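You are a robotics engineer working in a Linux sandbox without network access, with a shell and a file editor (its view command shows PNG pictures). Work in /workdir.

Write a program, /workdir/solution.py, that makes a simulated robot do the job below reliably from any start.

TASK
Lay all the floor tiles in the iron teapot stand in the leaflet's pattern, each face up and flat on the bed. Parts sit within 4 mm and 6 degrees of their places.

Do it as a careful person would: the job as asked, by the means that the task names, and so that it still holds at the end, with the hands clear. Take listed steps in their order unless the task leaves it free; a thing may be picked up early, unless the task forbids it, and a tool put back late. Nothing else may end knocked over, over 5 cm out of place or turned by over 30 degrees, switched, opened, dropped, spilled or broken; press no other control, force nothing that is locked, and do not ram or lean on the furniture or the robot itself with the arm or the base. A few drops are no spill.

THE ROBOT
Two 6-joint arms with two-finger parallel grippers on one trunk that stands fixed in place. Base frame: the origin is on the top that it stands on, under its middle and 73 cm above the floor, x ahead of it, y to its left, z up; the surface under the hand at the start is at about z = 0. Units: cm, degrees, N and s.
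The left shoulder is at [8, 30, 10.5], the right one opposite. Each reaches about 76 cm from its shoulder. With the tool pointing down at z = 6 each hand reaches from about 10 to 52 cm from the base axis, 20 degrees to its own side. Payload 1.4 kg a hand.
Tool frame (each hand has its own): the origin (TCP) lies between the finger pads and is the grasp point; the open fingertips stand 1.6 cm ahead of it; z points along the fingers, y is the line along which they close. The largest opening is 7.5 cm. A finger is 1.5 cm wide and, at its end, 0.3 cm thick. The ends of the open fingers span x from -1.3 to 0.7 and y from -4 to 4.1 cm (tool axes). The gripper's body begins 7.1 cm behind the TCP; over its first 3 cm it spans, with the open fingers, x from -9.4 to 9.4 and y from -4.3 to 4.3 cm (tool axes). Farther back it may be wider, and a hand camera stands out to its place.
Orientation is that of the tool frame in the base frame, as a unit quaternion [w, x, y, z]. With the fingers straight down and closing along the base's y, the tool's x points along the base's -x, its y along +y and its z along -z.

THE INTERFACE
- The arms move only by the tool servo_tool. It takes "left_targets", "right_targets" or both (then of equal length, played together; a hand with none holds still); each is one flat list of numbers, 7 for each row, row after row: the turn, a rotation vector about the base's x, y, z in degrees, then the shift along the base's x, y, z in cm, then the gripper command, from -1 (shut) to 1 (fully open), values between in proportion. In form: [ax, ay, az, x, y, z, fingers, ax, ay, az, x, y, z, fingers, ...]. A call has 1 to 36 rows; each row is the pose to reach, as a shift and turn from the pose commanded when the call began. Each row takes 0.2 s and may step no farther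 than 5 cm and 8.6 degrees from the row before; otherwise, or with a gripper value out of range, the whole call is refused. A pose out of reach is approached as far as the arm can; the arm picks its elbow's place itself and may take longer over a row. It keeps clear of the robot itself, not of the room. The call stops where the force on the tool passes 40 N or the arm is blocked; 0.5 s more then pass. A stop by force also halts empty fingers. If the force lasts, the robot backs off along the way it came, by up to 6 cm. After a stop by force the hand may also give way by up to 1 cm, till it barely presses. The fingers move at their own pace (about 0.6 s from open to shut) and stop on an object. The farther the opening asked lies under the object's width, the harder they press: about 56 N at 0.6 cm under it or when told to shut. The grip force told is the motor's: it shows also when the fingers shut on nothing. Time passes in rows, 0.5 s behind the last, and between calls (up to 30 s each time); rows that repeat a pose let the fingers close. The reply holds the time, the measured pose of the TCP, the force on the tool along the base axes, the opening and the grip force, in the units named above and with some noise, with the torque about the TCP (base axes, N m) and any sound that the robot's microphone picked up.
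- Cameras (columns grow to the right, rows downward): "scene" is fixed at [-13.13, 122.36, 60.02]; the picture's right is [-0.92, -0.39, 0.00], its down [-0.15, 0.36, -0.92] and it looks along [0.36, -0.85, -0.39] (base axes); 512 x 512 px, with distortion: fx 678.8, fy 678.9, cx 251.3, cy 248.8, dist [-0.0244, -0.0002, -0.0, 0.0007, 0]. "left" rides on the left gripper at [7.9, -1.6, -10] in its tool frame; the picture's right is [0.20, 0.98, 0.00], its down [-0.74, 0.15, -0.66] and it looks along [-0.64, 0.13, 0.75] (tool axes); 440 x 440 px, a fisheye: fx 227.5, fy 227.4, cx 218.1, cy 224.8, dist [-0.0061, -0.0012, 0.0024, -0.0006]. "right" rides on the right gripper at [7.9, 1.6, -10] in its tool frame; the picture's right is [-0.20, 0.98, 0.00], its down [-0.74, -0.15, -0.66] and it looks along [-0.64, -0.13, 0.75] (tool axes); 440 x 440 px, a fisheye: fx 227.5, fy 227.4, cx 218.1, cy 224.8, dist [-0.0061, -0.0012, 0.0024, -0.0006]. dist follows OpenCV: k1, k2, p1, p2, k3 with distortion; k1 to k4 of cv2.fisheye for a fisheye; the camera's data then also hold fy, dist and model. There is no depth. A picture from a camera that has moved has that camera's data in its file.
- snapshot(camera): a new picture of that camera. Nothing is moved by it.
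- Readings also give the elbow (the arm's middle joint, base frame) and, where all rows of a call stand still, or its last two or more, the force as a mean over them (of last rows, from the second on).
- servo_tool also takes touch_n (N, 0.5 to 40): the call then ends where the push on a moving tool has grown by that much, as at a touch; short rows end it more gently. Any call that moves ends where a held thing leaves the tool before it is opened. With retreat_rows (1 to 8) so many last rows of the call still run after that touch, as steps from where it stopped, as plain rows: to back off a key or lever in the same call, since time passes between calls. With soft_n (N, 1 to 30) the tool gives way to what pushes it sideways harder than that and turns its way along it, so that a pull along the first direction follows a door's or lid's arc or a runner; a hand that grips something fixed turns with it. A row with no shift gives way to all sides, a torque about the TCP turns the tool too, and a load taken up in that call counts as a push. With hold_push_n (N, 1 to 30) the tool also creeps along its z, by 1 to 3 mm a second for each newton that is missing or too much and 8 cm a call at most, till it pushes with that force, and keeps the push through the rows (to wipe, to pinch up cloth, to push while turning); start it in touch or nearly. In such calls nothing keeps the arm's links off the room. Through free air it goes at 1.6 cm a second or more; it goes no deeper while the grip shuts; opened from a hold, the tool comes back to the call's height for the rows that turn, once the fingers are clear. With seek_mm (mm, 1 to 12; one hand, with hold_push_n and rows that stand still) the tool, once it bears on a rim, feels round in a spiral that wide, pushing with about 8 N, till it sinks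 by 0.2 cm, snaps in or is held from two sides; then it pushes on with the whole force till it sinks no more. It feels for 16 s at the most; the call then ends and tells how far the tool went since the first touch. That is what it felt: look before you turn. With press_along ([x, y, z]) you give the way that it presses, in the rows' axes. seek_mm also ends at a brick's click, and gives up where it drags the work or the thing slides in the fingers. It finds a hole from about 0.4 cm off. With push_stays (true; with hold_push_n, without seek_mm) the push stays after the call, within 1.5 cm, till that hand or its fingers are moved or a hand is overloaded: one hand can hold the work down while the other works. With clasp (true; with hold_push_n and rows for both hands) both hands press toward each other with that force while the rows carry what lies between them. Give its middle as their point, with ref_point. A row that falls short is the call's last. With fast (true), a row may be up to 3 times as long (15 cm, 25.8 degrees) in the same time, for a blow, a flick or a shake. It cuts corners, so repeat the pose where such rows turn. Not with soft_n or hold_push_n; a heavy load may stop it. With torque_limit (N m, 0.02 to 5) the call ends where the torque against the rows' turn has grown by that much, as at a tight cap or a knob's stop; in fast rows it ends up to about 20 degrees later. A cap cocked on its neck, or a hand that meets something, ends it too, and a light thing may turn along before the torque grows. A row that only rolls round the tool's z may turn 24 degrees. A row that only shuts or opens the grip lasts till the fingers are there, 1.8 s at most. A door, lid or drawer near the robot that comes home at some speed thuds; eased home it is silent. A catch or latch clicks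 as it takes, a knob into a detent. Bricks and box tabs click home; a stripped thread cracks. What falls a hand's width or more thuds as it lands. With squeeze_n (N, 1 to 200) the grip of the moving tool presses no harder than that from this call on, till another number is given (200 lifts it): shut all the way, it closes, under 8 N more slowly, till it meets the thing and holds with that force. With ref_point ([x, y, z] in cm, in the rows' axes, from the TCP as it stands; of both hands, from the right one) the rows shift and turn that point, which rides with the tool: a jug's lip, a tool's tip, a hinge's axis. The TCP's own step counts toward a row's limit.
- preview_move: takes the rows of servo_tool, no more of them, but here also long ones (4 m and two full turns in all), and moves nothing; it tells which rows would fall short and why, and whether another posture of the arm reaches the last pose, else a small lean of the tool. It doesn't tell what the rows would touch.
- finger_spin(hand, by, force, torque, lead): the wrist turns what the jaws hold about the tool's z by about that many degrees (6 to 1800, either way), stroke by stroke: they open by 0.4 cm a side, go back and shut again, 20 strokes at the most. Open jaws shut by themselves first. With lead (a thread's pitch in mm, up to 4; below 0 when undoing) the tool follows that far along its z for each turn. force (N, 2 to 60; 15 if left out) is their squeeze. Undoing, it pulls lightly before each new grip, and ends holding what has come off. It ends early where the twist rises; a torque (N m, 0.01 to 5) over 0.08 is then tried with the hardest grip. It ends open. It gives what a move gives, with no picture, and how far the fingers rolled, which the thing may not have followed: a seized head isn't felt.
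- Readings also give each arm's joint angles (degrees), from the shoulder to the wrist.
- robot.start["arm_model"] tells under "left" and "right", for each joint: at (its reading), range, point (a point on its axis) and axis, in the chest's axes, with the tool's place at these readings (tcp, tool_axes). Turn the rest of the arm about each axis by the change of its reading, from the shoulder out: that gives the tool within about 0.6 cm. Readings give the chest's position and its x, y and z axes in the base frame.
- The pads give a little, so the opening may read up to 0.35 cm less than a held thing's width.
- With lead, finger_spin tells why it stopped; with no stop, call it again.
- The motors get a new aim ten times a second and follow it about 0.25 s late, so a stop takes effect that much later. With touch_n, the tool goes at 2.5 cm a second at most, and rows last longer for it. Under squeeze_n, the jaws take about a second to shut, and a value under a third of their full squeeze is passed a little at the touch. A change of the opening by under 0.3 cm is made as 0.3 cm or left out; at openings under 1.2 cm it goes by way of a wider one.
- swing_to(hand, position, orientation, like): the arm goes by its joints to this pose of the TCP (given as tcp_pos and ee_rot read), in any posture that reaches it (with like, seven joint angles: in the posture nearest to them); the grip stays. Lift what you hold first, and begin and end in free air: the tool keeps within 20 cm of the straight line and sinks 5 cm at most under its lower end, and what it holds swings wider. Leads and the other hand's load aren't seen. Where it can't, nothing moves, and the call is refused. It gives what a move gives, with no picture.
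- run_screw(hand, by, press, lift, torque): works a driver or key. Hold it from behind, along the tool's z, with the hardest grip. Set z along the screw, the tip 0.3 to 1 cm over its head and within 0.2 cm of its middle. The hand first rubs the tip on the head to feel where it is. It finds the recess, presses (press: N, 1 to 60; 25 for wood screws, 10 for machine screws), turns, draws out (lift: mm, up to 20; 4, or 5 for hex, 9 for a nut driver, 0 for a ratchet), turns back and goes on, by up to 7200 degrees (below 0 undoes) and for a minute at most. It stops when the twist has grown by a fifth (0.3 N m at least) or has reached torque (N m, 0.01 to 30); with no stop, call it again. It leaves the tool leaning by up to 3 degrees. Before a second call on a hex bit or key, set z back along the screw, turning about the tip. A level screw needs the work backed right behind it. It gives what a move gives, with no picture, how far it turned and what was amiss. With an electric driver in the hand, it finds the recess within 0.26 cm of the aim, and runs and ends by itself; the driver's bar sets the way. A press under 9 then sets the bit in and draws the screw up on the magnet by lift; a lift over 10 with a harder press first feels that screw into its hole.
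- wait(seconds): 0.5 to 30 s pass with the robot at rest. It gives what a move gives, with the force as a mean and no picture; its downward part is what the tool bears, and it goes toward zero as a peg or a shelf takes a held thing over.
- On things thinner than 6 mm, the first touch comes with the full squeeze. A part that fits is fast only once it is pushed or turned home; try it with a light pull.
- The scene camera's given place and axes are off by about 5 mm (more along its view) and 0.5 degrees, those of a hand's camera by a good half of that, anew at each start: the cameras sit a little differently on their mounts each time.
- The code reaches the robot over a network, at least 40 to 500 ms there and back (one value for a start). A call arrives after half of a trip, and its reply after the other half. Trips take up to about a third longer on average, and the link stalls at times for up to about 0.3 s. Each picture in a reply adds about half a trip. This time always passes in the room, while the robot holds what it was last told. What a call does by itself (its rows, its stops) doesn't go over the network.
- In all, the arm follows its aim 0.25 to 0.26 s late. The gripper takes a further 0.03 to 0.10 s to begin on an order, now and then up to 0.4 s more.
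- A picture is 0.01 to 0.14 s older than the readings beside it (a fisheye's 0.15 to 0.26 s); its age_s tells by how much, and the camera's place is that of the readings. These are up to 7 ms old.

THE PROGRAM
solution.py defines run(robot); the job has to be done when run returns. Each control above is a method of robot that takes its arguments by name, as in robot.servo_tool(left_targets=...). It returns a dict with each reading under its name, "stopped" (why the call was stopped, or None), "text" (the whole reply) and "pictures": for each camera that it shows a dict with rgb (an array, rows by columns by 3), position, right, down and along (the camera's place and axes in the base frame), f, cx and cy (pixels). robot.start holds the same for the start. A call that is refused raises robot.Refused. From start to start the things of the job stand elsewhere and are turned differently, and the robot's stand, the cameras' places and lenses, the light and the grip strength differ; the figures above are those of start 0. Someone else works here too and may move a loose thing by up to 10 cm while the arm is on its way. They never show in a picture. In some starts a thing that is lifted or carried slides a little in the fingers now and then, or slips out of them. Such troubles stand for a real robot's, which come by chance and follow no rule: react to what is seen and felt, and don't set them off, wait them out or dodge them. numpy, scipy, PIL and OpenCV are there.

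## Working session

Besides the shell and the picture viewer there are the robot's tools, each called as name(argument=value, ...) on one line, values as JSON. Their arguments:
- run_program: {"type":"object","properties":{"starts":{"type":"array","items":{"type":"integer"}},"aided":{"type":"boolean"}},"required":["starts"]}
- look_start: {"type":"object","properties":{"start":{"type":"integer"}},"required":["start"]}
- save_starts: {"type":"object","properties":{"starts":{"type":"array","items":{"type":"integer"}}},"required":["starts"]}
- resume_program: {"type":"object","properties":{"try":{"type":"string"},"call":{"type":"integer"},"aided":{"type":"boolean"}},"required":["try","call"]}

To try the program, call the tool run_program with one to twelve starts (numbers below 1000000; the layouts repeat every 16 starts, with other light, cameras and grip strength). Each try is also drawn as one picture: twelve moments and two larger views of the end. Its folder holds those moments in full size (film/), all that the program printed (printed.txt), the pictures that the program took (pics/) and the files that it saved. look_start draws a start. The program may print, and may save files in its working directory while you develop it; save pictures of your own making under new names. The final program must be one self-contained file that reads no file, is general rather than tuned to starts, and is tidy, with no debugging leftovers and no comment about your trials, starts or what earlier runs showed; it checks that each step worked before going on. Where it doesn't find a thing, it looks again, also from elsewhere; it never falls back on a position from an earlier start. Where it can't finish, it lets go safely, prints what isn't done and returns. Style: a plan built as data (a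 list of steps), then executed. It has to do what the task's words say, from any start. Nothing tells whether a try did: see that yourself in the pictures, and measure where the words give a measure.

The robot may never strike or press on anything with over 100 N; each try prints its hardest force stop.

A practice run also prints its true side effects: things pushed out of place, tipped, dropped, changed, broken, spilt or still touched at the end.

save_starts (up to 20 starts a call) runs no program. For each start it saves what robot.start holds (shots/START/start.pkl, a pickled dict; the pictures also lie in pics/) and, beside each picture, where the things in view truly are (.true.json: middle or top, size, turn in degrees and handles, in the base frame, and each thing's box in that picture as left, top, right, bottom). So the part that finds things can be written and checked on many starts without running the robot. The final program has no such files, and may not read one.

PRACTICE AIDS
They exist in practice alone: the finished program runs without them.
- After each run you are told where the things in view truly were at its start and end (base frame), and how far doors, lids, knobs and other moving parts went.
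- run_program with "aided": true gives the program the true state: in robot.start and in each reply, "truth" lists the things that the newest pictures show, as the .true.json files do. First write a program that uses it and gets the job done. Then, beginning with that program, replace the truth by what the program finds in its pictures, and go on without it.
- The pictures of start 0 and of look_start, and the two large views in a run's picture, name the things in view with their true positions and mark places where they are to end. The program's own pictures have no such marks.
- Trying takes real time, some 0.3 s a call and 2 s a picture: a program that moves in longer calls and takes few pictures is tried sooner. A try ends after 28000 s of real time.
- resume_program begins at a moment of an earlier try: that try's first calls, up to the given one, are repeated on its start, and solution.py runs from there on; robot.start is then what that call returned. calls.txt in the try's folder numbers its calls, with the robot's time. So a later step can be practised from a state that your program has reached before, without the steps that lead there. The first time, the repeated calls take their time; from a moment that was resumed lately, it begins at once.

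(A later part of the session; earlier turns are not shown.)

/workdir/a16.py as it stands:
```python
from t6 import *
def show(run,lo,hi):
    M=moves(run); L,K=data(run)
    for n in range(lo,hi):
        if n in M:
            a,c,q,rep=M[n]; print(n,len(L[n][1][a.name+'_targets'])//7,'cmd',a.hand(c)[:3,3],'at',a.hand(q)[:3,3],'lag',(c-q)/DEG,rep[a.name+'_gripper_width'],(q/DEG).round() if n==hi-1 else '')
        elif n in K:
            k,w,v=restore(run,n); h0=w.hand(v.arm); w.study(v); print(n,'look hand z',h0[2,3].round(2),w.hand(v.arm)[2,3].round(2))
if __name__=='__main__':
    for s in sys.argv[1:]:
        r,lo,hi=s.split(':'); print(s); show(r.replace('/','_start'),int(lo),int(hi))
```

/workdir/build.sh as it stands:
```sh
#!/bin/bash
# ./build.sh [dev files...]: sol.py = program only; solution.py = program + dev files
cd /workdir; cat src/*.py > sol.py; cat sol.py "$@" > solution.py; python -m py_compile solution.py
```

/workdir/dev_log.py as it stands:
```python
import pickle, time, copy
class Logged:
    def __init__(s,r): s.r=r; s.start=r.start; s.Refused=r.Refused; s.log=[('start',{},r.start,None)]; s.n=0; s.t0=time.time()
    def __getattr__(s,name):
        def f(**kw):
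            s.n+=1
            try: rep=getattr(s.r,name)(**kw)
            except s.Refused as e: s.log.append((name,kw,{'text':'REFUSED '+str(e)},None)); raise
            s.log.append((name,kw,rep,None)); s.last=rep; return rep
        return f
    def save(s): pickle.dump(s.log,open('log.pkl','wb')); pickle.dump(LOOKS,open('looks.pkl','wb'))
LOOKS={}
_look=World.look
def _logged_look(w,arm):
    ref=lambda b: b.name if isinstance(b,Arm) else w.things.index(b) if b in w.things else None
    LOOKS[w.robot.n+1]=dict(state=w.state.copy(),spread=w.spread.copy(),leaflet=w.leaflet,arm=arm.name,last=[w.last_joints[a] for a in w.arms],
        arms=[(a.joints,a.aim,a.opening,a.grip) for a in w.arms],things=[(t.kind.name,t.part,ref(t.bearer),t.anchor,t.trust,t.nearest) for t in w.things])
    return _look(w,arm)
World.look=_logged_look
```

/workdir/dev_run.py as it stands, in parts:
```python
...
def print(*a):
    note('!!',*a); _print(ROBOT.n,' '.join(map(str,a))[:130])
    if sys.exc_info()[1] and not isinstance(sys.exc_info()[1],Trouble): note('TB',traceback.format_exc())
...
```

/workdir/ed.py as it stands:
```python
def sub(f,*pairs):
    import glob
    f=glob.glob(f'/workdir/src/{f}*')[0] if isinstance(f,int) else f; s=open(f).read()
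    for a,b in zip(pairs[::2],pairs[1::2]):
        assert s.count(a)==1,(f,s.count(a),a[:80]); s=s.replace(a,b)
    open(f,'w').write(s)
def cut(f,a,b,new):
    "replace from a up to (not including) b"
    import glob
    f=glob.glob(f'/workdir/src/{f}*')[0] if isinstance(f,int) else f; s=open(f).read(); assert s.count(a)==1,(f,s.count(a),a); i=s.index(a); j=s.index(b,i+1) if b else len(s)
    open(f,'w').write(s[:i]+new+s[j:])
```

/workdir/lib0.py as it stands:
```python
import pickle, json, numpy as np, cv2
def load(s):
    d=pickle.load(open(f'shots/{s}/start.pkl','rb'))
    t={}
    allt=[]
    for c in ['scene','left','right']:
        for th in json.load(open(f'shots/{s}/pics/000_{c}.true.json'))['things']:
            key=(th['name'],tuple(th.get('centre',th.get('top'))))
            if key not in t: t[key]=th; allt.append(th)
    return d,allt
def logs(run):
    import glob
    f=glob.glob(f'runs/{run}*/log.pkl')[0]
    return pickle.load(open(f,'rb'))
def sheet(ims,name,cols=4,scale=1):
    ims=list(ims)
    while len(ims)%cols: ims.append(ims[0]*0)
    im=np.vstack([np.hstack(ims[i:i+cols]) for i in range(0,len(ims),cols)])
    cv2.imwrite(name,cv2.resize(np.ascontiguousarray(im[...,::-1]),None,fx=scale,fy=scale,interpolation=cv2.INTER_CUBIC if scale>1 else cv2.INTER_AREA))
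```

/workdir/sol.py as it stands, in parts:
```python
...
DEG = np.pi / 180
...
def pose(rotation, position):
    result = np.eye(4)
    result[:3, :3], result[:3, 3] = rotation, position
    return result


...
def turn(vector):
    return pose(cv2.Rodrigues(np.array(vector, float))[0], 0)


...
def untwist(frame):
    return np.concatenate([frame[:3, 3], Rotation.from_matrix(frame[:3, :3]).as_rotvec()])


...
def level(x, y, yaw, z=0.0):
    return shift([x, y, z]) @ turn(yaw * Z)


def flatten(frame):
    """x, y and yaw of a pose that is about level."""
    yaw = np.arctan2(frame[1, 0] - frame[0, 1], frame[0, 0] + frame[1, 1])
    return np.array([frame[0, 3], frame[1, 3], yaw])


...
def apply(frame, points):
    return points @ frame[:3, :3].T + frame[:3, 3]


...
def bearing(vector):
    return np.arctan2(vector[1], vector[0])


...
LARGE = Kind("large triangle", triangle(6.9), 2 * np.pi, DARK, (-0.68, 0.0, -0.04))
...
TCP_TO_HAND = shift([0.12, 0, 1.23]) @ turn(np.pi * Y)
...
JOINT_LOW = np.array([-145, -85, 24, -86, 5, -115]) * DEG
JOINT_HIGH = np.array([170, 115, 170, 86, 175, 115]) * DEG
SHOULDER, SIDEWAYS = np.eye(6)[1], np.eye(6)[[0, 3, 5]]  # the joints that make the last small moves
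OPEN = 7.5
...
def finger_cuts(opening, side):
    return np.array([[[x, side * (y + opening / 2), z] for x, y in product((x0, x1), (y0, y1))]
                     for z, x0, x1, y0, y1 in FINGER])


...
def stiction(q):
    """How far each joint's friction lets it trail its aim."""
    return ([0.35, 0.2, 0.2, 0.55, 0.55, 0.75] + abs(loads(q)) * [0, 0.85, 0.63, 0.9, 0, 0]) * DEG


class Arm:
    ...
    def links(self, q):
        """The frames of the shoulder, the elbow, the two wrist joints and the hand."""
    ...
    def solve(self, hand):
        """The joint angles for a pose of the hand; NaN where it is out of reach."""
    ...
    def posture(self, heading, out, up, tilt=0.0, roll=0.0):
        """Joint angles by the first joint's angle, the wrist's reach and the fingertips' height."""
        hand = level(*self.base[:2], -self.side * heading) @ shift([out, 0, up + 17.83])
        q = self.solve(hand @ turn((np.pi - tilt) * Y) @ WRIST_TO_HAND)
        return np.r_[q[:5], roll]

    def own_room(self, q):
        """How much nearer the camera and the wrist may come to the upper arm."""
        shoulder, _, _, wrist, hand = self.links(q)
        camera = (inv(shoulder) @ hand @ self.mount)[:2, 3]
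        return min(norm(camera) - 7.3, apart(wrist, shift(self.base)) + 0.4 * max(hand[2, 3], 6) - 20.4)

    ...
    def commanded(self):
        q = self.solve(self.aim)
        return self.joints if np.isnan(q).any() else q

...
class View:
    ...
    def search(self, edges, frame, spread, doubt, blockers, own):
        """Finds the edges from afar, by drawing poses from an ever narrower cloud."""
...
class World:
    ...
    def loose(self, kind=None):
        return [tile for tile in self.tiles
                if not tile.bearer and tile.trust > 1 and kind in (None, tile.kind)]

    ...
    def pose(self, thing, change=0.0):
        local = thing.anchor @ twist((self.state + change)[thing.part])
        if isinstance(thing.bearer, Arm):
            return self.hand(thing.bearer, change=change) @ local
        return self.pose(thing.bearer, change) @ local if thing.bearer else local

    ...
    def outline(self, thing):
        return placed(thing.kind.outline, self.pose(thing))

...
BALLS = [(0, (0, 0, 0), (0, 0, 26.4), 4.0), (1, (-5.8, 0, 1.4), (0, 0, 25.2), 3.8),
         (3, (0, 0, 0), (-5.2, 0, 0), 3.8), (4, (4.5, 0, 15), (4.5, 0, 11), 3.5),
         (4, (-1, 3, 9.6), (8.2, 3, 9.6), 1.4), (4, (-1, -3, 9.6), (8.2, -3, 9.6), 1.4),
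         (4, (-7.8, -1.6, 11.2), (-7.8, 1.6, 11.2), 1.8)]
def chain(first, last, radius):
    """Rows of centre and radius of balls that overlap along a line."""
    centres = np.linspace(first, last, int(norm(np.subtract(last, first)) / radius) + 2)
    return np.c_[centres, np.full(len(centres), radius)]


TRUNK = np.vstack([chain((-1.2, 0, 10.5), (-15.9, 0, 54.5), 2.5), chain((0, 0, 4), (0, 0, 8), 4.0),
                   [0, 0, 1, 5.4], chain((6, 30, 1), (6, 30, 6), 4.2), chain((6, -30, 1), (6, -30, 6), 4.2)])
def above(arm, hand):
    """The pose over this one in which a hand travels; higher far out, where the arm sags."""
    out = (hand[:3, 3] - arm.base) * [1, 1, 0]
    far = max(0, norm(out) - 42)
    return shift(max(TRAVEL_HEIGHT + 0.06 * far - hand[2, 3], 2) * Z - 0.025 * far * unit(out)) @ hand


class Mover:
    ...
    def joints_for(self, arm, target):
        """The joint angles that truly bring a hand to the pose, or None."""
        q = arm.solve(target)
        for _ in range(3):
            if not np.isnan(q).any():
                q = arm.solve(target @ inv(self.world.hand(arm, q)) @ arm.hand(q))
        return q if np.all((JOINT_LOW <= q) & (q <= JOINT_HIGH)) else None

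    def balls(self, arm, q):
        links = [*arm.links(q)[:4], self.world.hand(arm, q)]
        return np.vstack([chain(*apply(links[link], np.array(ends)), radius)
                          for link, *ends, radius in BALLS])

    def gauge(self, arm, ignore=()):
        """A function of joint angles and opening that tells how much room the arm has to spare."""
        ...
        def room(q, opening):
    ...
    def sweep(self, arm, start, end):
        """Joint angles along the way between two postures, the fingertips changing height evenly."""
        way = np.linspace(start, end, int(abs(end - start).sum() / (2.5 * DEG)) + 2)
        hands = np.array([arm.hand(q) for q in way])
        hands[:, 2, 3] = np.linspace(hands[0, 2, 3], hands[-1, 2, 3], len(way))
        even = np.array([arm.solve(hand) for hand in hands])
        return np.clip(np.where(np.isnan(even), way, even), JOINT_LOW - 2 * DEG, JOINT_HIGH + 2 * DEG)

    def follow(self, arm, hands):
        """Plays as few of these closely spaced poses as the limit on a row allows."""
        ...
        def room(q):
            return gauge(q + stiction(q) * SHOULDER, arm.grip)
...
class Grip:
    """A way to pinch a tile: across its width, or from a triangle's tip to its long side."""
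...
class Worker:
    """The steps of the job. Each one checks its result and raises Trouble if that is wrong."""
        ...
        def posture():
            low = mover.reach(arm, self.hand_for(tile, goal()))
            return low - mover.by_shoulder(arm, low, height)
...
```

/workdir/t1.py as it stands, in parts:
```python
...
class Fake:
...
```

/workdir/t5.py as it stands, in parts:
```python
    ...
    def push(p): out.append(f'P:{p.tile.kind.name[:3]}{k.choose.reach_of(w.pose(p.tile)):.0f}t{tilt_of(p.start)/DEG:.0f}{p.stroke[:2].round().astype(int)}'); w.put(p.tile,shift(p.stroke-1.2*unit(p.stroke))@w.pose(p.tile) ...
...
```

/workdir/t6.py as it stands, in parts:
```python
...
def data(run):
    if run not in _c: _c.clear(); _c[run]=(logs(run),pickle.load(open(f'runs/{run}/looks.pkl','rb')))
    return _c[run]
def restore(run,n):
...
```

```bash
cd /workdir && python a16.py 016/5:74:82 016/6:56:64 016/5:127:136 016/2:332:344; python - <<'E'
from t6 import *
L=data('016_start6')[0]; print(L[0][2]['arm_model']['right']['range'])
E
```

```text
016/5:74:82
74 2 cmd [ 42.43 -69.22   6.39] at [ 42.82 -68.79   7.12] lag [-0.43  0.73  0.37 -0.55  0.57  0.01] 3.6 
75 6 cmd [ 42.77 -69.65   2.77] at [ 43.31 -69.42   3.95] lag [-0.38  0.41  1.87 -1.59  0.58  0.21] 3.6 
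76 28 cmd [ 42.77 -69.65   2.77] at [ 42.9  -69.6    2.69] lag [-0.07 -0.3   0.42 -0.23  0.18 -0.1 ] 3.6 
77 5 cmd [ 42.36 -69.3   -0.24] at [ 42.6  -69.46   0.92] lag [ 0.05  1.16  0.31 -0.16  0.27 -0.09] 3.6 
78 1 cmd [ 42.14 -69.11  -1.52] at [ 42.57 -69.45   0.79] lag [ 0.06  2.45  0.29 -0.16  0.27 -0.09] 3.58 
79 1 cmd [ 42.71 -69.56   1.54] at [ 42.95 -69.68   1.62] lag [-0.01 -0.68  1.43 -0.69  0.19 -0.04] 3.6 
80 2 cmd [ 42.71 -69.56   1.54] at [ 42.96 -69.67   1.64] lag [-0.06 -0.6   1.31 -0.6   0.08 -0.03] 2.03 
81 look hand z 1.3 1.26
016/6:56:64
56 2 cmd [ 52.06 -39.81   5.57] at [ 51.8  -39.6    4.66] lag [-0.38 -1.04 -0.09 -0.34 -0.63 -0.42] 5.0 
57 6 cmd [ 52.46 -40.     2.53] at [ 52.47 -39.86   2.3 ] lag [-0.31 -0.84  1.01 -0.98 -0.49 -0.39] 5.0 
58 28 cmd [ 52.46 -40.     2.53] at [ 52.35 -39.97   2.22] lag [-0.01 -0.29 -0.15  0.02  0.01  0.11] 5.0 
59 5 cmd [ 51.91 -39.87  -0.16] at [ 52.13 -39.89   1.09] lag [-0.01  1.68 -0.15  0.02  0.11  0.11] 5.0 
60 1 cmd [ 51.84 -39.85  -0.47] at [ 52.13 -39.95   1.08] lag [ 0.11  2.06 -0.14  0.03  0.2   0.11] 5.0 
61 1 cmd [ 52.29 -39.93   1.74] at [ 52.17 -39.83   1.17] lag [-0.17 -0.76  0.1  -0.17 -0.2   0.15] 5.0 
62 2 cmd [ 52.29 -39.93   1.74] at [ 52.17 -39.88   1.19] lag [-0.1  -0.73  0.11 -0.17 -0.19  0.14] 3.33 
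63 look hand z 1.16 1.2
016/5:127:136
127 2 cmd [ 49.12 -60.9    6.24] at [ 49.2  -60.54   6.82] lag [-0.14  0.97 -0.35 -0.11  0.8   0.5 ] 4.03 
128 6 cmd [ 49.45 -61.29   2.69] at [ 49.62 -60.87   2.66] lag [-0.29 -0.01  0.15 -0.34  0.68  0.47] 4.03 
129 28 cmd [ 49.45 -61.29   2.69] at [ 49.25 -61.11   2.04] lag [-0.03 -0.38 -0.58  0.07  0.11 -0.14] 4.03 
130 5 cmd [ 48.97 -61.03  -0.31] at [ 49.   -61.09   0.77] lag [ 0.11  1.52 -0.49  0.03  0.19 -0.13] 4.03 
131 1 cmd [ 48.77 -60.92  -1.31] at [ 49.01 -61.07   0.74] lag [ 0.08  2.05  0.63 -0.94  0.19 -0.14] 4.03 
132 1 cmd [ 48.65 -60.85  -1.85] at [ 48.99 -61.08   0.71] lag [ 0.1   2.7   0.53 -0.87  0.18 -0.13] 4.03 
133 1 cmd [ 49.15 -61.17   1.46] at [ 49.18 -61.16   1.26] lag [ 0.01 -0.58  0.68 -0.45  0.09 -0.03] 4.03 
134 2 cmd [ 49.15 -61.17   1.46] at [ 49.17 -61.14   1.26] lag [-0.01 -0.54  0.62 -0.44  0.09 -0.03] 2.29 
135 look hand z 0.98 0.98
016/2:332:344
332 10 cmd [60.4  26.37  6.26] at [60.55 26.5   7.22] lag [-0.16  1.68 -0.61  0.87 -1.17  0.58] 7.46 
333 look hand z 6.96 6.95
334 2 cmd [60.4  26.37  6.26] at [60.32 26.36  6.82] lag [-0.15  1.22 -0.75  0.35 -0.69  0.49] 4.15 
335 6 cmd [61.02 26.5   2.68] at [60.95 26.46  3.16] lag [-0.16  0.14  1.13 -1.25 -0.59  0.84] 4.15 
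336 28 cmd [61.02 26.5   2.68] at [60.78 26.73  1.9 ] lag [ 0.23 -0.46 -0.63  0.19 -0.29  0.23] 4.15 
337 5 cmd [60.48 26.4  -0.32] at [60.59 26.55  0.85] lag [ 0.12  1.48 -0.23 -0.13 -0.09  0.23] 4.15 
338 1 cmd [60.3  26.37 -1.14] at [60.61 26.6   0.82] lag [ 0.17  2.24 -0.01 -0.24 -0.07  0.23] 4.15 
339 1 cmd [60.27 26.36 -1.28] at [60.58 26.51  0.8 ] lag [ 0.19  2.    0.5  -0.74  0.43  0.23] 4.15 
340 1 cmd [60.18 26.34 -1.64] at [60.63 26.52  0.8 ] lag [ 0.2   2.31  0.68 -0.76  0.43  0.24] 4.15 
341 1 cmd [60.75 26.52  1.58] at [60.64 26.64  1.01] lag [ 0.23 -0.84  0.22 -0.24  0.33  0.07] 4.15 
342 2 cmd [60.75 26.52  1.58] at [60.79 26.64  1.02] lag [ 0.23 -0.63 -0.28  0.65  0.44 -0.03] 2.3 
343 look hand z 0.73 0.71
[[-148.0, 173.0], [-88.0, 118.0], [0.0, 0.0], [2.0, 175.0], [-88.0, 88.0], [2.0, 178.0], [-118.0, 118.0]]
```

```bash
cd /workdir && cat > exp3.py <<'E'
import pickle
def run(robot):
    k=Worker(robot); w=k.world; m=k.mover; out=[]
    def go(arm,q): m.follow(arm,[arm.hand(on) for on in m.sweep(arm,arm.commanded(),q)])
    for arm in w.arms: go(arm,arm.posture(0,17,14)); go(arm,arm.parked)
    rng=np.random.default_rng(1)
    for arm in w.arms:
      go(arm,arm.posture(30*DEG,28,8)); room=m.gauge(arm); n=0
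      while n<450:
        p=np.array([rng.uniform(-8,24),rng.uniform(-45,45)]); z=rng.choice([.9,5.2,9])
        hand=level(*p,bearing(p-arm.base[:2])+rng.uniform(-2,2),z)@turn(-rng.choice([0,0,0,12,-12,25,-25,35,-35])*DEG*Y)
        q=arm.solve(hand)
        if not np.all((JOINT_LOW<=q)&(q<=JOINT_HIGH)) or room(q,5)<-2.5: continue
        b=m.balls(arm,q)[4:]; other=w.arms[arm is w.arms[0]]; R=np.vstack([TRUNK,m.balls(other,other.parked)])
        if (norm(b[:,None,:3]-R[:,:3],axis=2)-R[:,3]-b[:,3:]).min()>6 and arm.own_room(q)>2: continue
        way=m.sweep(arm,arm.commanded(),q); way=way[np.linspace(0,len(way)-1,9).astype(int)[1:]]
        start=arm.aim@inv(TCP_TO_HAND); rows=[]
        for on in way:
            tcp=arm.hand(on)@inv(TCP_TO_HAND); rows+=[*untwist(tcp@inv(start))[3:]/DEG,*(tcp-start)[:3,3],1]
        try: t=robot.preview_move(**{arm.name+'_targets':[float(v) for v in rows]})
        except robot.Refused as e: t={'text':'REFUSED '+str(e)}
        out.append((arm.name,way,t)); n+=1
      go(arm,arm.parked)
    pickle.dump(out,open('pre.pkl','wb'))
E
./build.sh exp3.py; python - <<'E'
from t6 import *
k,w,v=restore('016_start6',660); m=k.mover; a=w.arms[1]; o=w.arms[0]
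for q in ([79.26,35.22,73.15,68.48,79.19,109.45],[83.99,38.83,64.5,76.81,90.58,113.57]):
    b=m.balls(a,np.array(q)*DEG)[4:]
    for R in (TRUNK,m.balls(o,o.parked)):
        D=norm(b[:,None,:3]-R[:,:3],axis=2)-R[:,3]-b[:,3:]; i,j=np.unravel_index(D.argmin(),D.shape); print(D.min().round(2),b[i],R[j])
E
```

```text
9.57 [ 8.25 18.11 15.16  1.4 ] [ 6.  30.   6.   4.2]
3.35 [ 1.98 19.75 18.12  1.8 ] [ 4.83 27.98 20.94  4.  ]
8.7 [ 6.2  18.89 15.    1.4 ] [ 6.  30.   6.   4.2]
2.89 [11.13 18.69 23.82  3.8 ] [ 4.11 26.73 24.42  4.  ]
```

run_program(starts=[6])

```text
start 6: the program ran to its end; ended at 212 s after 908 calls; force stops 0; side effects: none; picture: runs/017_start6/film.png
truly, at the start (base frame, cm): iron teapot stand middle [32.5, -15.0, 1.1], turned -90.0 degrees; long border tile middle [45.2, -11.5, 0.6], turned -83.0 degrees; long border tile middle [21.1, -16.4, 0.6], turned -101.0 degrees; short border tile middle [28.0, 12.1, 0.6], turned 36.0 degrees; short border tile middle [56.0, -48.7, 0.6], turned 152.0 degrees; small triangle tile middle [16.5, 8.4, 0.6], turned 85.0 degrees; small triangle tile middle [40.0, 4.9, 0.6], turned 160.0 degrees; small triangle tile middle [42.2, -42.2, 0.6], turned 91.0 degrees; small triangle tile middle [17.2, -37.9, 0.6], turned -88.0 degrees; large triangle tile middle [47.2, 13.3, 0.6], turned -114.0 degrees; large triangle tile middle [6.6, 15.9, 0.6], turned 152.0 degrees; large triangle tile middle [52.0, -40.1, 0.6], turned 4.0 degrees; large triangle tile middle [35.4, -42.8, 0.6], turned -93.0 degrees; flower tile middle [9.5, -4.9, 0.6], turned -90.0 degrees; flower tile middle [44.2, -28.1, 0.6], turned -152.0 degrees; flower tile middle [39.1, 29.2, 0.6], turned -139.0 degrees
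truly, at the end (base frame, cm): iron teapot stand middle [32.5, -15.0, 1.1], turned -90.0 degrees; long border tile middle [45.2, -11.5, 0.6], turned -83.0 degrees; long border tile middle [21.1, -16.4, 0.6], turned -101.0 degrees; short border tile middle [28.0, 12.1, 0.6], turned 36.0 degrees; short border tile middle [56.0, -48.7, 0.6], turned 152.0 degrees; small triangle tile middle [16.5, 8.4, 0.6], turned 85.0 degrees; small triangle tile middle [40.0, 4.9, 0.6], turned 160.0 degrees; small triangle tile middle [42.2, -42.2, 0.6], turned 91.0 degrees; small triangle tile middle [17.2, -37.9, 0.6], turned -88.0 degrees; large triangle tile middle [47.2, 13.3, 0.6], turned -114.0 degrees; large triangle tile middle [52.0, -40.1, 0.6], turned 4.0 degrees; large triangle tile middle [35.4, -42.8, 0.6], turned -93.0 degrees; flower tile middle [9.5, -4.9, 0.6], turned -90.0 degrees; flower tile middle [44.2, -28.1, 0.6], turned -152.0 degrees; flower tile middle [39.1, 29.2, 0.6], turned -139.0 degrees
```

```bash
cd /workdir && ./build.sh dev_log.py dev_run.py; cat > a18.py <<'E'
from t6 import *
import re
P=pickle.load(open('runs/017_start6/pre.pkl','rb'))
print(P[0][2].keys())
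C=Counter(re.sub(r'-?\d+\.?\d*','#',p[2]['text'])[:330] for p in P)
for t,n in C.most_common(7): print(n,repr(t))
print(Counter(x for p in P for x in re.findall(r'row \d+: ([^;)]*)',p[2]['text'])).most_common(12))
E
python a18.py
```

```text
dict_keys(['stopped', 'text', 'left hand would fall short', 'pictures'])
501 'every row is in reach'
48 "right hand would fall short: row # (row #: the arm would meet the robot's body; short by # cm and # degrees; no clear posture reaches the last pose from here; it does with the tool turned by [#, #, #] degrees about the base axes)"
47 "left hand would fall short: row # (row #: the arm would meet the robot's body; short by # cm and # degrees; no clear posture reaches the last pose from here; it does with the tool turned by [#, #, #] degrees about the base axes)"
24 "right hand would fall short: row # (row #: the arm would meet the robot's body; short by # cm and # degrees; no clear posture reaches the last pose from here)"
23 "left hand would fall short: row # (row #: the arm would meet the robot's body; short by # cm and # degrees; no clear posture reaches the last pose from here)"
19 "left hand would fall short: row #, #, # (row #: the arm would meet the robot's body; short by # cm and # degrees; another posture of the arm reaches the last pose)"
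18 "left hand would fall short: row #, # (row #: the arm would meet the robot's body; short by # cm and # degrees; no clear posture reaches the last pose from here)"
[("the arm would meet the robot's body", 343), ('the arm would meet the other arm', 45), ('joint 6 at its end (1 is at the shoulder', 11)]
```

```bash
cd /workdir && cat > a18.py <<'E'
from t6 import *
import re
P=pickle.load(open('runs/017_start6/pre.pkl','rb'))
k=Worker(Fake(logs('016_start6')[0][2])); w=k.world; m=k.mover; A={a.name:a for a in w.arms}
w.state*=0
def verdict(t):
    g=re.search(r'fall short: row ([\d, ]+)\(row \d+: ([^;]*); short by ([\d.]+)',t)
    if not g: return 'ok',0
    rows=[int(x) for x in g[1].replace(',',' ').split()]
    return ('ok',0) if 8 not in rows else ('?',0) if len(rows)>1 else (g[2][-4:],float(g[3]))
D=[]
for name,way,t in P:
    a=A[name]; o=w.arms[a is w.arms[0]]; q=way[-1]; b=m.balls(a,q)[4:]
    f=[]
    for R in (TRUNK,m.balls(o,o.parked)):
        d=norm(b[:,None,:3]-R[:,:3],axis=2)-R[:,3]-b[:,3:]; i,j=np.unravel_index(d.argmin(),d.shape); f+=[d.min(),i,j]
    D.append((*verdict(t['text']),*f,a.own_room(q),a,q))
if __name__=='__main__':
  print(Counter(d[0] for d in D)); print([len(chain(*e,r)) for _,*e,r in BALLS],len(TRUNK))
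  def hist(title,sel,key,edges):
    print(title,*[f'{lo:g}:{sum(d[0] in("body"," arm") for d in s)}/{len(s)}' for lo,hi in zip(edges,edges[1:]) for s in [[d for d in D if sel(d) and d[0]!="?" and lo<=d[key]<hi]]])
  hist('trunk',lambda d:d[5]>6 and d[8]>1.5,2,np.arange(-2,7,.5))
  hist('other',lambda d:d[2]>4 and d[8]>1.5,5,np.arange(-2,7,.5))
  hist('own',lambda d:d[2]>3 and d[5]>6,8,np.arange(-1.5,3,.5))
  for d in sorted([d for d in D if d[0] in('body',' arm') and d[2]>1.5 and d[5]>2 and d[8]>0],key=lambda d:-min(d[2],d[5]))[:40]: print(d[0],d[1],np.array(d[2:9]).round(1),(d[10]/DEG).round().astype(int),d[9].hand(d[10])[:3,3].round())
E
python a18.py
```

```text
Counter({'ok': 503, '?': 214, 'body': 154, ' arm': 24, 'der)': 5})
[8, 8, 3, 3, 8, 8, 3] 30
trunk -2:4/5 -1.5:10/12 -1:9/13 -0.5:7/16 0:13/16 0.5:12/23 1:6/13 1.5:6/20 2:4/21 2.5:5/18 3:1/19 3.5:1/18 4:1/23 4.5:0/25 5:0/15 5.5:0/25 6:1/4
other -2:3/3 -1.5:3/3 -1:3/3 -0.5:5/5 0:3/5 0.5:1/3 1:5/8 1.5:0/4 2:3/5 2.5:0/5 3:0/2 3.5:2/9 4:0/3 4.5:0/4 5:1/9 5.5:1/6 6:0/3
own -1.5:4/20 -1:5/26 -0.5:5/37 0:3/43 0.5:4/46 1:0/38 1.5:1/28 2:0/4
body 2.7 [ 9.5 26.  26.  44.9  3.   7.   0.3] [-102   -5  131   86  106  -25] [-2. 36.  9.]
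body 1.6 [ 9.5 26.  26.  40.9  3.   7.   0.6] [-66 -14 134  68  99 -49] [ 6. 45.  5.]
body 1.7 [ 8.6 21.  29.  42.9  3.   7.   0.3] [-130  -11  135   83  113  -38] [ -6. -29.   9.]
body 0.7 [ 8.5 26.  29.  40.1  3.   7.   0. ] [-85 -16 135  69  82  42] [ 13. -42.   5.]
body 0.8 [ 8.4 26.  29.  43.1  3.   7.   0.7] [-95  -9 136  71  73  42] [ 13. -41.   5.]
body 2.1 [ 6.1 18.  26.  32.8 11.   6.   1.6] [ 55   0 140  62  77  29] [ 7. 19.  1.]
body 1.4 [ 5.5 36.  26.  43.1  3.   7.   0.8] [-76  -9 141  58  84  31] [13. 40.  1.]
body 2.8 [ 8.  21.  26.   5.4 14.   3.  18.3] [79 50 55 81 66 76] [ 3. 15.  5.]
body 3.6 [ 4.7 36.   4.  29.1 36.   6.   0.9] [142 -21 127  74  90 -89] [-5. 16.  9.]
body 4.3 [ 4.1 34.   3.   6.  14.   2.  19.2] [82 42 75 76 57 68] [-2. 10.  5.]
body 0.8 [ 4.1 26.   2.   7.5 14.   5.   9.8] [84 26 80 85 86 19] [6. 0. 9.]
body 2.2 [ 5.  33.  23.   3.9 14.   2.  23.3] [ 92  40  83  58 115 -88] [ 16. -13.   1.]
body 0.5 [ 3.6 20.   1.  19.8 14.   6.   4.5] [ 92 -11 127  57 100  55] [ 5. -8.  5.]
body 5.0 [ 5.5 22.  26.   3.5 14.   1.  18.3] [81 55 56 77 66 71] [ 2. 15.  1.]
body 1.1 [ 3.1 33.   4.  11.7 14.   6.  15.7] [ 82  10 101  62  56 -77] [ 4. -4.  9.]
body 3.1 [ 3.  34.   3.  15.8 36.   4.  15. ] [ 71  19 110  55  55  83] [3. 4. 5.]
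body 1.3 [ 3.  33.   2.  11.  14.   5.  16.8] [ 82  18  99  63  55 -90] [ 5. -5.  5.]
body 2.3 [ 2.8 29.   1.  20.6 14.   7.   4.1] [ 92 -18 138  27 101  17] [7. 2. 5.]
body 3.0 [ 2.6 18.  22.   9.6 14.   2.  21.6] [81 35 96 49 55 89] [ -1. -11.   1.]
body 4.9 [ 2.6 34.   5.   5.4 14.   3.  18.5] [84 37 74 82 57 68] [-3.  8.  9.]
body 3.0 [ 2.6 24.   3.   4.1 14.   5.  22.9] [ 99  32  77  73  65 -94] [-4. 10.  5.]
body 1.7 [ 2.6 26.  22.   9.4 14.   5.  12.5] [ 88  13 103  52  88  -8] [ 7. -3.  5.]
body 2.2 [ 2.4 20.   1.   6.  14.   5.  17. ] [ 94  20  93  58  81 -45] [4. 7. 5.]
body 0.9 [ 2.4 36.  23.   2.8 14.   4.  24.4] [ 92  33  88  45 122  64] [ 11. -15.   1.]
body 1.2 [ 2.3 25.  22.  20.8 11.   7.   1.1] [ 90   3 126  76  86   9] [  4. -18.   5.]
 arm 0.4 [ 4.9 18.  26.   2.3 14.   4.  20.5] [ 82  54  43  52 108  27] [18. 27.  5.]
body 0.4 [ 2.2 25.  21.  13.5 14.   3.  13.2] [ 84  26 106  64 109 -49] [18. -4.  1.]
body 1.3 [ 2.2 34.   3.  17.4 14.   3.  15.5] [ 72  22 102  73  71  49] [5. 2. 5.]
body 1.8 [ 5.2 24.  26.   2.2 14.   3.  17.2] [82 53 50 66 95 25] [13. 19.  1.]
body 4.6 [ 4.5 30.  26.   2.2 14.   2.  22.9] [ 82  56  48  78  55 -92] [ 6. 19.  1.]
body 5.6 [ 2.1 18.   2.   2.9 14.   4.  20.3] [97 38 71 76 79 64] [-6. -8.  5.]
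body 3.0 [ 2.1 34.   4.  14.8 14.   5.  13.8] [78 17 99 81 72 45] [3. 4. 9.]
body 0.7 [ 2.  25.  22.  25.7 14.   6.   0.1] [ 90 -23 150  27  66 -40] [1. 7. 1.]
body 1.1 [ 1.9 33.   2.  21.8 14.   7.   2.7] [ 92 -20 138  34  68 -36] [ 1. -5.  5.]
body 5.5 [ 1.8 33.  21.   7.3 14.   3.  22.6] [ 99  36  90  56 115 -85] [ 12. -11.   1.]
body 1.3 [ 1.8 25.   3.   8.2 14.   6.  16.5] [ 90  15  93  72  90 -63] [10.  2.  9.]
body 4.1 [ 1.7 25.   1.   5.8 14.   5.  20.8] [ 97  27  88  65 102 -90] [10.  9.  5.]
 arm 2.8 [ 1.7 34.   3.   2.1 14.   6.  24. ] [ 98  28  74  68 113  68] [ 3. 12.  9.]
body 2.7 [ 1.6 18.   1.   4.6 14.   5.  12.1] [ 93  27  85  68  90 -13] [5. 5. 5.]
body 2.2 [ 1.6 34.   4.  13.2 14.   4.  14.3] [77 23 91 83 72 45] [4. 2. 9.]
```

```bash
cd /workdir && cat > a19.py <<'E'
from a18 import *
from scipy.optimize import minimize
S=[]
for (name,way,t),d in zip(P,D):
    if d[0] in('ok','body',' arm'): S.append((d[0],d[9],d[10],d[1]))
Sb=[s for s in S if s[0]!=' arm']; y=np.array([s[0]=='body' for s in Sb]); Lk=np.array([s[1].links(s[2]) for s in Sb]); side=np.array([s[1].side for s in Sb]); short=np.array([s[3] for s in Sb])
def seg(p,a,b):
    t=np.clip((p-a)@(b-a)/((b-a)@(b-a)+1e-9),0,1); return norm(p-a-t[...,None]*(b-a),axis=-1)
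H=[(1,(-5.8,0,1.4),(0,0,25.2),3.8),(3,(0,0,0),(-5.2,0,0),3.8),(4,(4.5,0,15),(4.5,0,11),3.5),(4,(-1,0,9.6),(7,0,9.6),4.),(4,(-7.8,0,11.2),(-7.,0,11.2),2.5),(4,(0,0,1),(3,0,7),3)]
O=[((-1.2,0,10.5),(-15.9,0,54.5),3.5),((0,0,0),(0,0,6),6),((6,30,1),(6,30,6),7)]
x0=np.concatenate([np.r_[h[1],h[2],h[3]] for h in H]+[np.r_[o] for o in O])
def rooms(x):
    x=x.reshape(-1,7); R=[]
    for h,p in zip(H,x):
        pts=np.linspace(p[:3],p[3:6],6)[None]*np.c_[side*0+1,side,side*0+1][:,None]
        W=np.einsum('nij,nkj->nki',Lk[:,h[0],:3,:3],pts)+Lk[:,h[0],None,:3,3]; W[...,1]=abs(W[...,1])
        R.append([seg(W,o[:3],o[3:6]).min(1)-o[6]-p[6] for o in x[len(H):]])
    return np.array(R)
def cost(x):
    r=-np.log(np.exp(-3*rooms(x)).sum((0,1)))/3
    return np.logaddexp(0,np.where(y,1,-1)*r*2.5).sum()+.05*((x-x0)**2).sum()
x=minimize(cost,x0,method='L-BFGS-B').x; R=rooms(x); r=R.min((0,1)); print(x.reshape(-1,7).round(1),'wrong',((r<0)!=y).sum(),'of',len(y),np.sort(r[y])[-8:],np.sort(r[~y])[:8])
print(np.bincount(R.reshape(-1,len(y)).argmin(0)[y],minlength=18).reshape(6,3))
E
python a19.py
```

```text
[[ -5.4  -1.2   1.9  -0.4   0.8  26.    4.1]
 [ -0.    0.4  -0.1  -7.1   1.7   5.    3.8]
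 [  4.5   0.1  15.    4.5   0.   11.    3.4]
 [  0.9   3.1   2.4   7.8  -4.1   8.8   3. ]
 [ -9.7  -1.9  10.1  -4.8   4.8  10.1   0.6]
 [  1.   -3.1   2.5   3.1  -0.    7.    2.8]
 [  0.3   0.5  10.  -16.6  -1.   54.2   1.1]
 [ -0.9  -0.8   3.1  -2.3  -1.4   6.1   5.8]
 [  4.1  25.9   2.3   5.9  30.6   8.4   6.8]] wrong 42 of 657 [0.53 0.64 0.68 0.91 0.96 1.15 2.22 4.44] [-2.69 -1.45 -0.85 -0.68 -0.49 -0.43 -0.37 -0.35]
[[ 3  0  0]
 [ 7  0  5]
 [ 0  0  0]
 [15 32 16]
 [ 6  4  9]
 [ 3 33 21]]
```

```bash
cd /workdir && cat > a20.py <<'E'
from t5 import *
L,K=data('016_start2'); n=[n for n in K if n>1016][0]
k,w,v=restore('016_start2',n); m=k.mover; c=k.choose; a=w.arms[0]
t=w.loose(LARGE)[0]; print(flatten(w.pose(t))/[1,1,DEG],w.outline(t))
p=c.push(t); end=m.joints_for(a,above(a,p.start)); print(end/DEG,p.stroke,a.commanded()/DEG)
g=m.gauge(a); room=lambda q:g(q+stiction(q)*SHOULDER,0); start=a.commanded(); print(room(start),room(end))
for stops in [[], *([a.posture(q[0], out, up, roll=q[5]) for q in (start, end)] for out, up in [(34, 6), (26, 6), (21, 7), (18, 10), (26, 16)])]:
    stops=[start,*stops,end]; way=np.vstack([m.sweep(a,x,y) for x,y in zip(stops,stops[1:])]); r=np.array(list(map(room,way))); q=way[r.argmin()]; print(r.min().round(2),a.own_room(q).round(2),q/DEG)
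g=m.gauge(a,[t])
for d,tl in product((0,180),(0,12,-12,25,-25,35,-35,43)):
    h=w.pose(t)@Grip(a,d,tl).pose(); q=a.solve(h); print(d,tl,(q/DEG).round(),round(g(q,5),1),round(a.own_room(q),1))
E
python a20.py; python - <<'E'
from lib0 import *
d,t=load(2)
sheet([d['pictures']['scene']['rgb'][60:340,220:500]],'v/a.png',1,2.4)
E
```

```text
[-0.9  15.11 71.93] [[-0.33 11.3 ]
 [ 1.81 17.86]
 [-2.54 15.65]]
[118.04 -15.88 130.45  62.24  89.97 -73.23] [-0.96  2.31  0.  ] [20.2  42.31 55.52 79.92 90.25 -0.95]
3.2347272999081444 0.6877243330866953
-2.66 5.15 [106.67  -8.56 124.35  61.13  90.   -64.83]
-5.61 16.0 [115.21  15.84  98.53  65.62  90.   -71.14]
-5.64 8.0 [110.95  -1.27 117.96  63.31  90.   -67.99]
-1.11 3.4 [110.95 -12.93 125.77  67.16  90.   -67.99]
-0.39 -0.2 [ 30.13 -20.45 124.18  76.27  90.    -8.28]
-5.01 12.0 [116.62  -1.83  95.63  86.2   90.   -72.18]
0 0 [ 117.  -33.  152.   61.   90. -171.] -12.1 -6.1
0 12 [ 115.  -18.  143.   67.   89. -173.] -4.6 -2.3
0 -12 [ 121.  -50.  160.   58.   93. -167.] -19.2 -9.6
0 25 [ 114.   -4.  134.   75.   88. -175.] -1.6 1.8
0 -25 [ 131.  -71.  168.   59.   99. -159.] -25.9 -13.0
0 35 [ 113.    7.  127.   81.   87. -176.] -2.3 4.9
0 -35 [ 147.  -88.  173.   66.  111. -146.] -29.9 -14.9
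0 43 [ 112.   15.  121.   87.   87. -177.] -4.9 7.2
180 0 [113.  -9. 137.  52.  90.   5.] -0.9 0.2
180 12 [115. -23. 146.  45.  91.   6.] -4.3 -2.2
180 -12 [113.   4. 128.  59.  89.   4.] -3.5 2.1
180 25 [117. -39. 155.  39.  94.   8.] -10.0 -5.0
180 -25 [112.  18. 119.  68.  88.   4.] -5.6 3.5
180 35 [119. -54. 162.  38.  96.   9.] -16.1 -8.0
180 -35 [112.  28. 113.  75.  88.   3.] -6.0 4.1
180 43 [123. -68. 167.  39. 100.  11.] -20.6 -10.3
```

View /workdir/v/a.png

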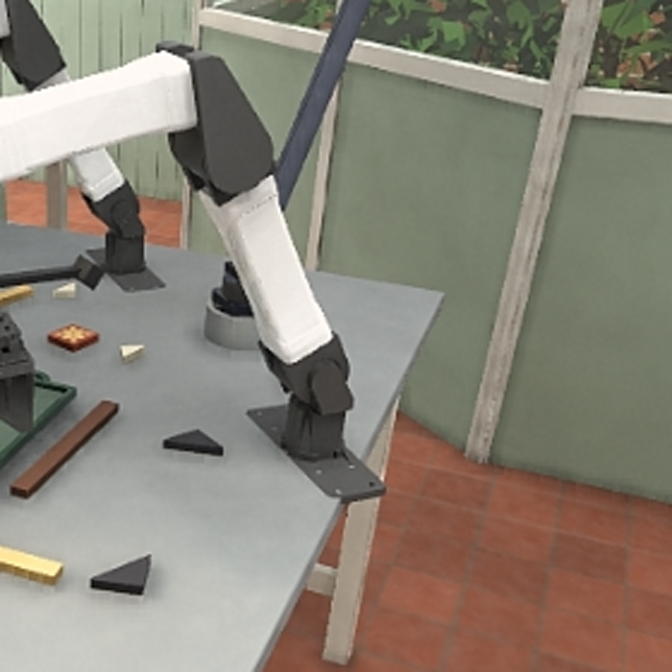

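```bash
cd /workdir && python - <<'E'
from lib0 import *
d,t=load(2); p=d['pictures']['scene']
R=np.array([p['right'],p['down'],p['along']]).T
for u,v,z in [(246,410,.5),(286,404,.5),(384,487,.5),(337,496,.5),(444,293,0),(240,670,0),(165,285,.5),(130,290,.5)]:
    r=R@[(u/2.4+220-p['cx'])/p['f'],(v/2.4+60-p['cy'])/p['f'],1]; print((p['position']+r*(z-p['position'][2])/r[2]).round(1))
E
python - <<'E'
from ed import *
sub('/workdir/a19.py',"((6,30,1),(6,30,6),7)]","((6,30,1),(6,30,6),5),((6,22,0),(6,38,0),4)]","minlength=18).reshape(6,3)","minlength=24).reshape(6,4)")
E
python a19.py
```

```text
[ 9.1 19.4  0.5]
[ 3.8 19.5  0.5]
[ 3.1 39.5  0.5]
[ 8.7 39.5  0.5]
[-37.7  -7.    0. ]
[29.4 59.4  0. ]
[  2.4 -22.2   0.5]
[  8.4 -21.9   0.5]
[[ -5.5  -1.2   2.1  -0.4   1.6  26.1   3.3]
 [ -0.    0.1  -0.   -6.3  -0.7  -1.3   3.3]
 [  4.5   0.   15.    4.5   0.   11.    3.4]
 [ -0.1   0.9   9.4   8.1  -4.1   8.8   3. ]
 [-10.8  -2.5   9.2  -6.7   3.1  10.1  -0.2]
 [  2.2  -0.2   4.4   4.2   2.8   9.1   5.9]
 [ -2.6  -1.1  10.  -15.7   1.2  54.5   3.1]
 [ -0.8   0.2   3.1  -1.5  -0.9   5.9   5.2]
 [  4.6  31.1   1.4   5.2  29.4   9.    6.5]
 [  6.1  21.    3.6   7.2  38.4   5.5   1.8]] wrong 43 of 657 [0.38 0.41 0.51 0.6  0.67 0.69 0.94 4.88] [-1.26 -1.13 -1.12 -1.1  -1.1  -0.86 -0.7  -0.62]
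[[ 3  0  0  0]
 [ 4  0  0  0]
 [ 0  0  0  0]
 [13 15  4  0]
 [ 4  4  8  0]
 [ 4 55 11 29]]
```

```bash
cd /workdir && cat > a21.py <<'E'
from a18 import *
print(Counter((('last pose' in p[2]['text']),d[0]!='ok') for p,d in zip(P,D)))
print([p[2]['text'][:120] for p in P if p[2]['text'].count(',')>6][:2])
cuts=np.hstack([finger_cuts(OPEN,s) for s in (1,-1)]); tips=np.vstack([*cuts,*(cuts[1:]+cuts[:-1])/2])
E=[]
for d in D:
    if d[0] in('ok','body'):
        a,q=d[9:]; b=np.vstack([m.balls(a,q)[4:],np.c_[apply(a.hand(q),tips),0*tips[:,0]]]); c=b[:,:3].copy(); c[:,1]=abs(c[:,1])
        dist=lambda R:(norm(c[:,None]-R[:,:3],axis=2)-R[:,3]-b[:,3:]).min()
        box=(norm(np.maximum(abs(c-[6,30,3.3])-[3.5,10,3.3],0),axis=1)-b[:,3]).min()
        E.append([d[0]=='body',d[1],dist(TRUNK[:20]),dist(TRUNK[20:24]),box,dist(chain((6,22,2.5),(6,38,2.5),4)),dist(chain((6,30,6),(7,30,10),4))])
E=np.array(E)
for nm,i in (('pole',2),('foot',3),('box',4),('caps',5),('col',6)):
    o=[j for j in (2,3,4) if j!=min(i,4)]; e=E[E[:,o].min(1)>4]
    print(nm,*[f'{lo:g}:{int(s[:,0].sum())}/{len(s)}' for lo in np.arange(-1,8,.5) for s in [e[(e[:,i]>=lo)&(e[:,i]<lo+.5)]]])
E
python a21.py
```

```text
Counter({(False, False): 501, (True, True): 397, (True, False): 2})
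[]
pole -1:0/1 -0.5:1/1 0:1/1 0.5:0/1 1:0/0 1.5:0/2 2:0/6 2.5:0/7 3:0/2 3.5:0/5 4:0/2 4.5:1/9 5:0/7 5.5:0/8 6:0/9 6.5:0/11 7:0/3 7.5:0/5
foot -1:0/0 -0.5:0/1 0:0/1 0.5:0/0 1:0/1 1.5:0/0 2:1/4 2.5:0/6 3:0/9 3.5:0/14 4:0/10 4.5:0/12 5:0/11 5.5:0/12 6:0/4 6.5:0/2 7:0/3 7.5:0/4
box -1:0/2 -0.5:1/2 0:24/29 0.5:1/7 1:1/14 1.5:1/10 2:1/19 2.5:0/26 3:0/17 3.5:3/28 4:1/21 4.5:1/18 5:1/12 5.5:2/22 6:1/18 6.5:0/9 7:0/12 7.5:0/19
caps -1:5/6 -0.5:1/4 0:6/10 0.5:4/8 1:1/8 1.5:0/9 2:2/10 2.5:0/14 3:1/18 3.5:2/22 4:0/26 4.5:0/18 5:1/15 5.5:3/26 6:0/12 6.5:1/16 7:1/18 7.5:0/12
col -1:0/0 -0.5:0/0 0:0/0 0.5:3/7 1:5/6 1.5:5/7 2:2/10 2.5:6/16 3:0/13 3.5:4/14 4:6/25 4.5:2/17 5:2/32 5.5:1/18 6:0/30 6.5:1/33 7:0/47 7.5:0/22
```

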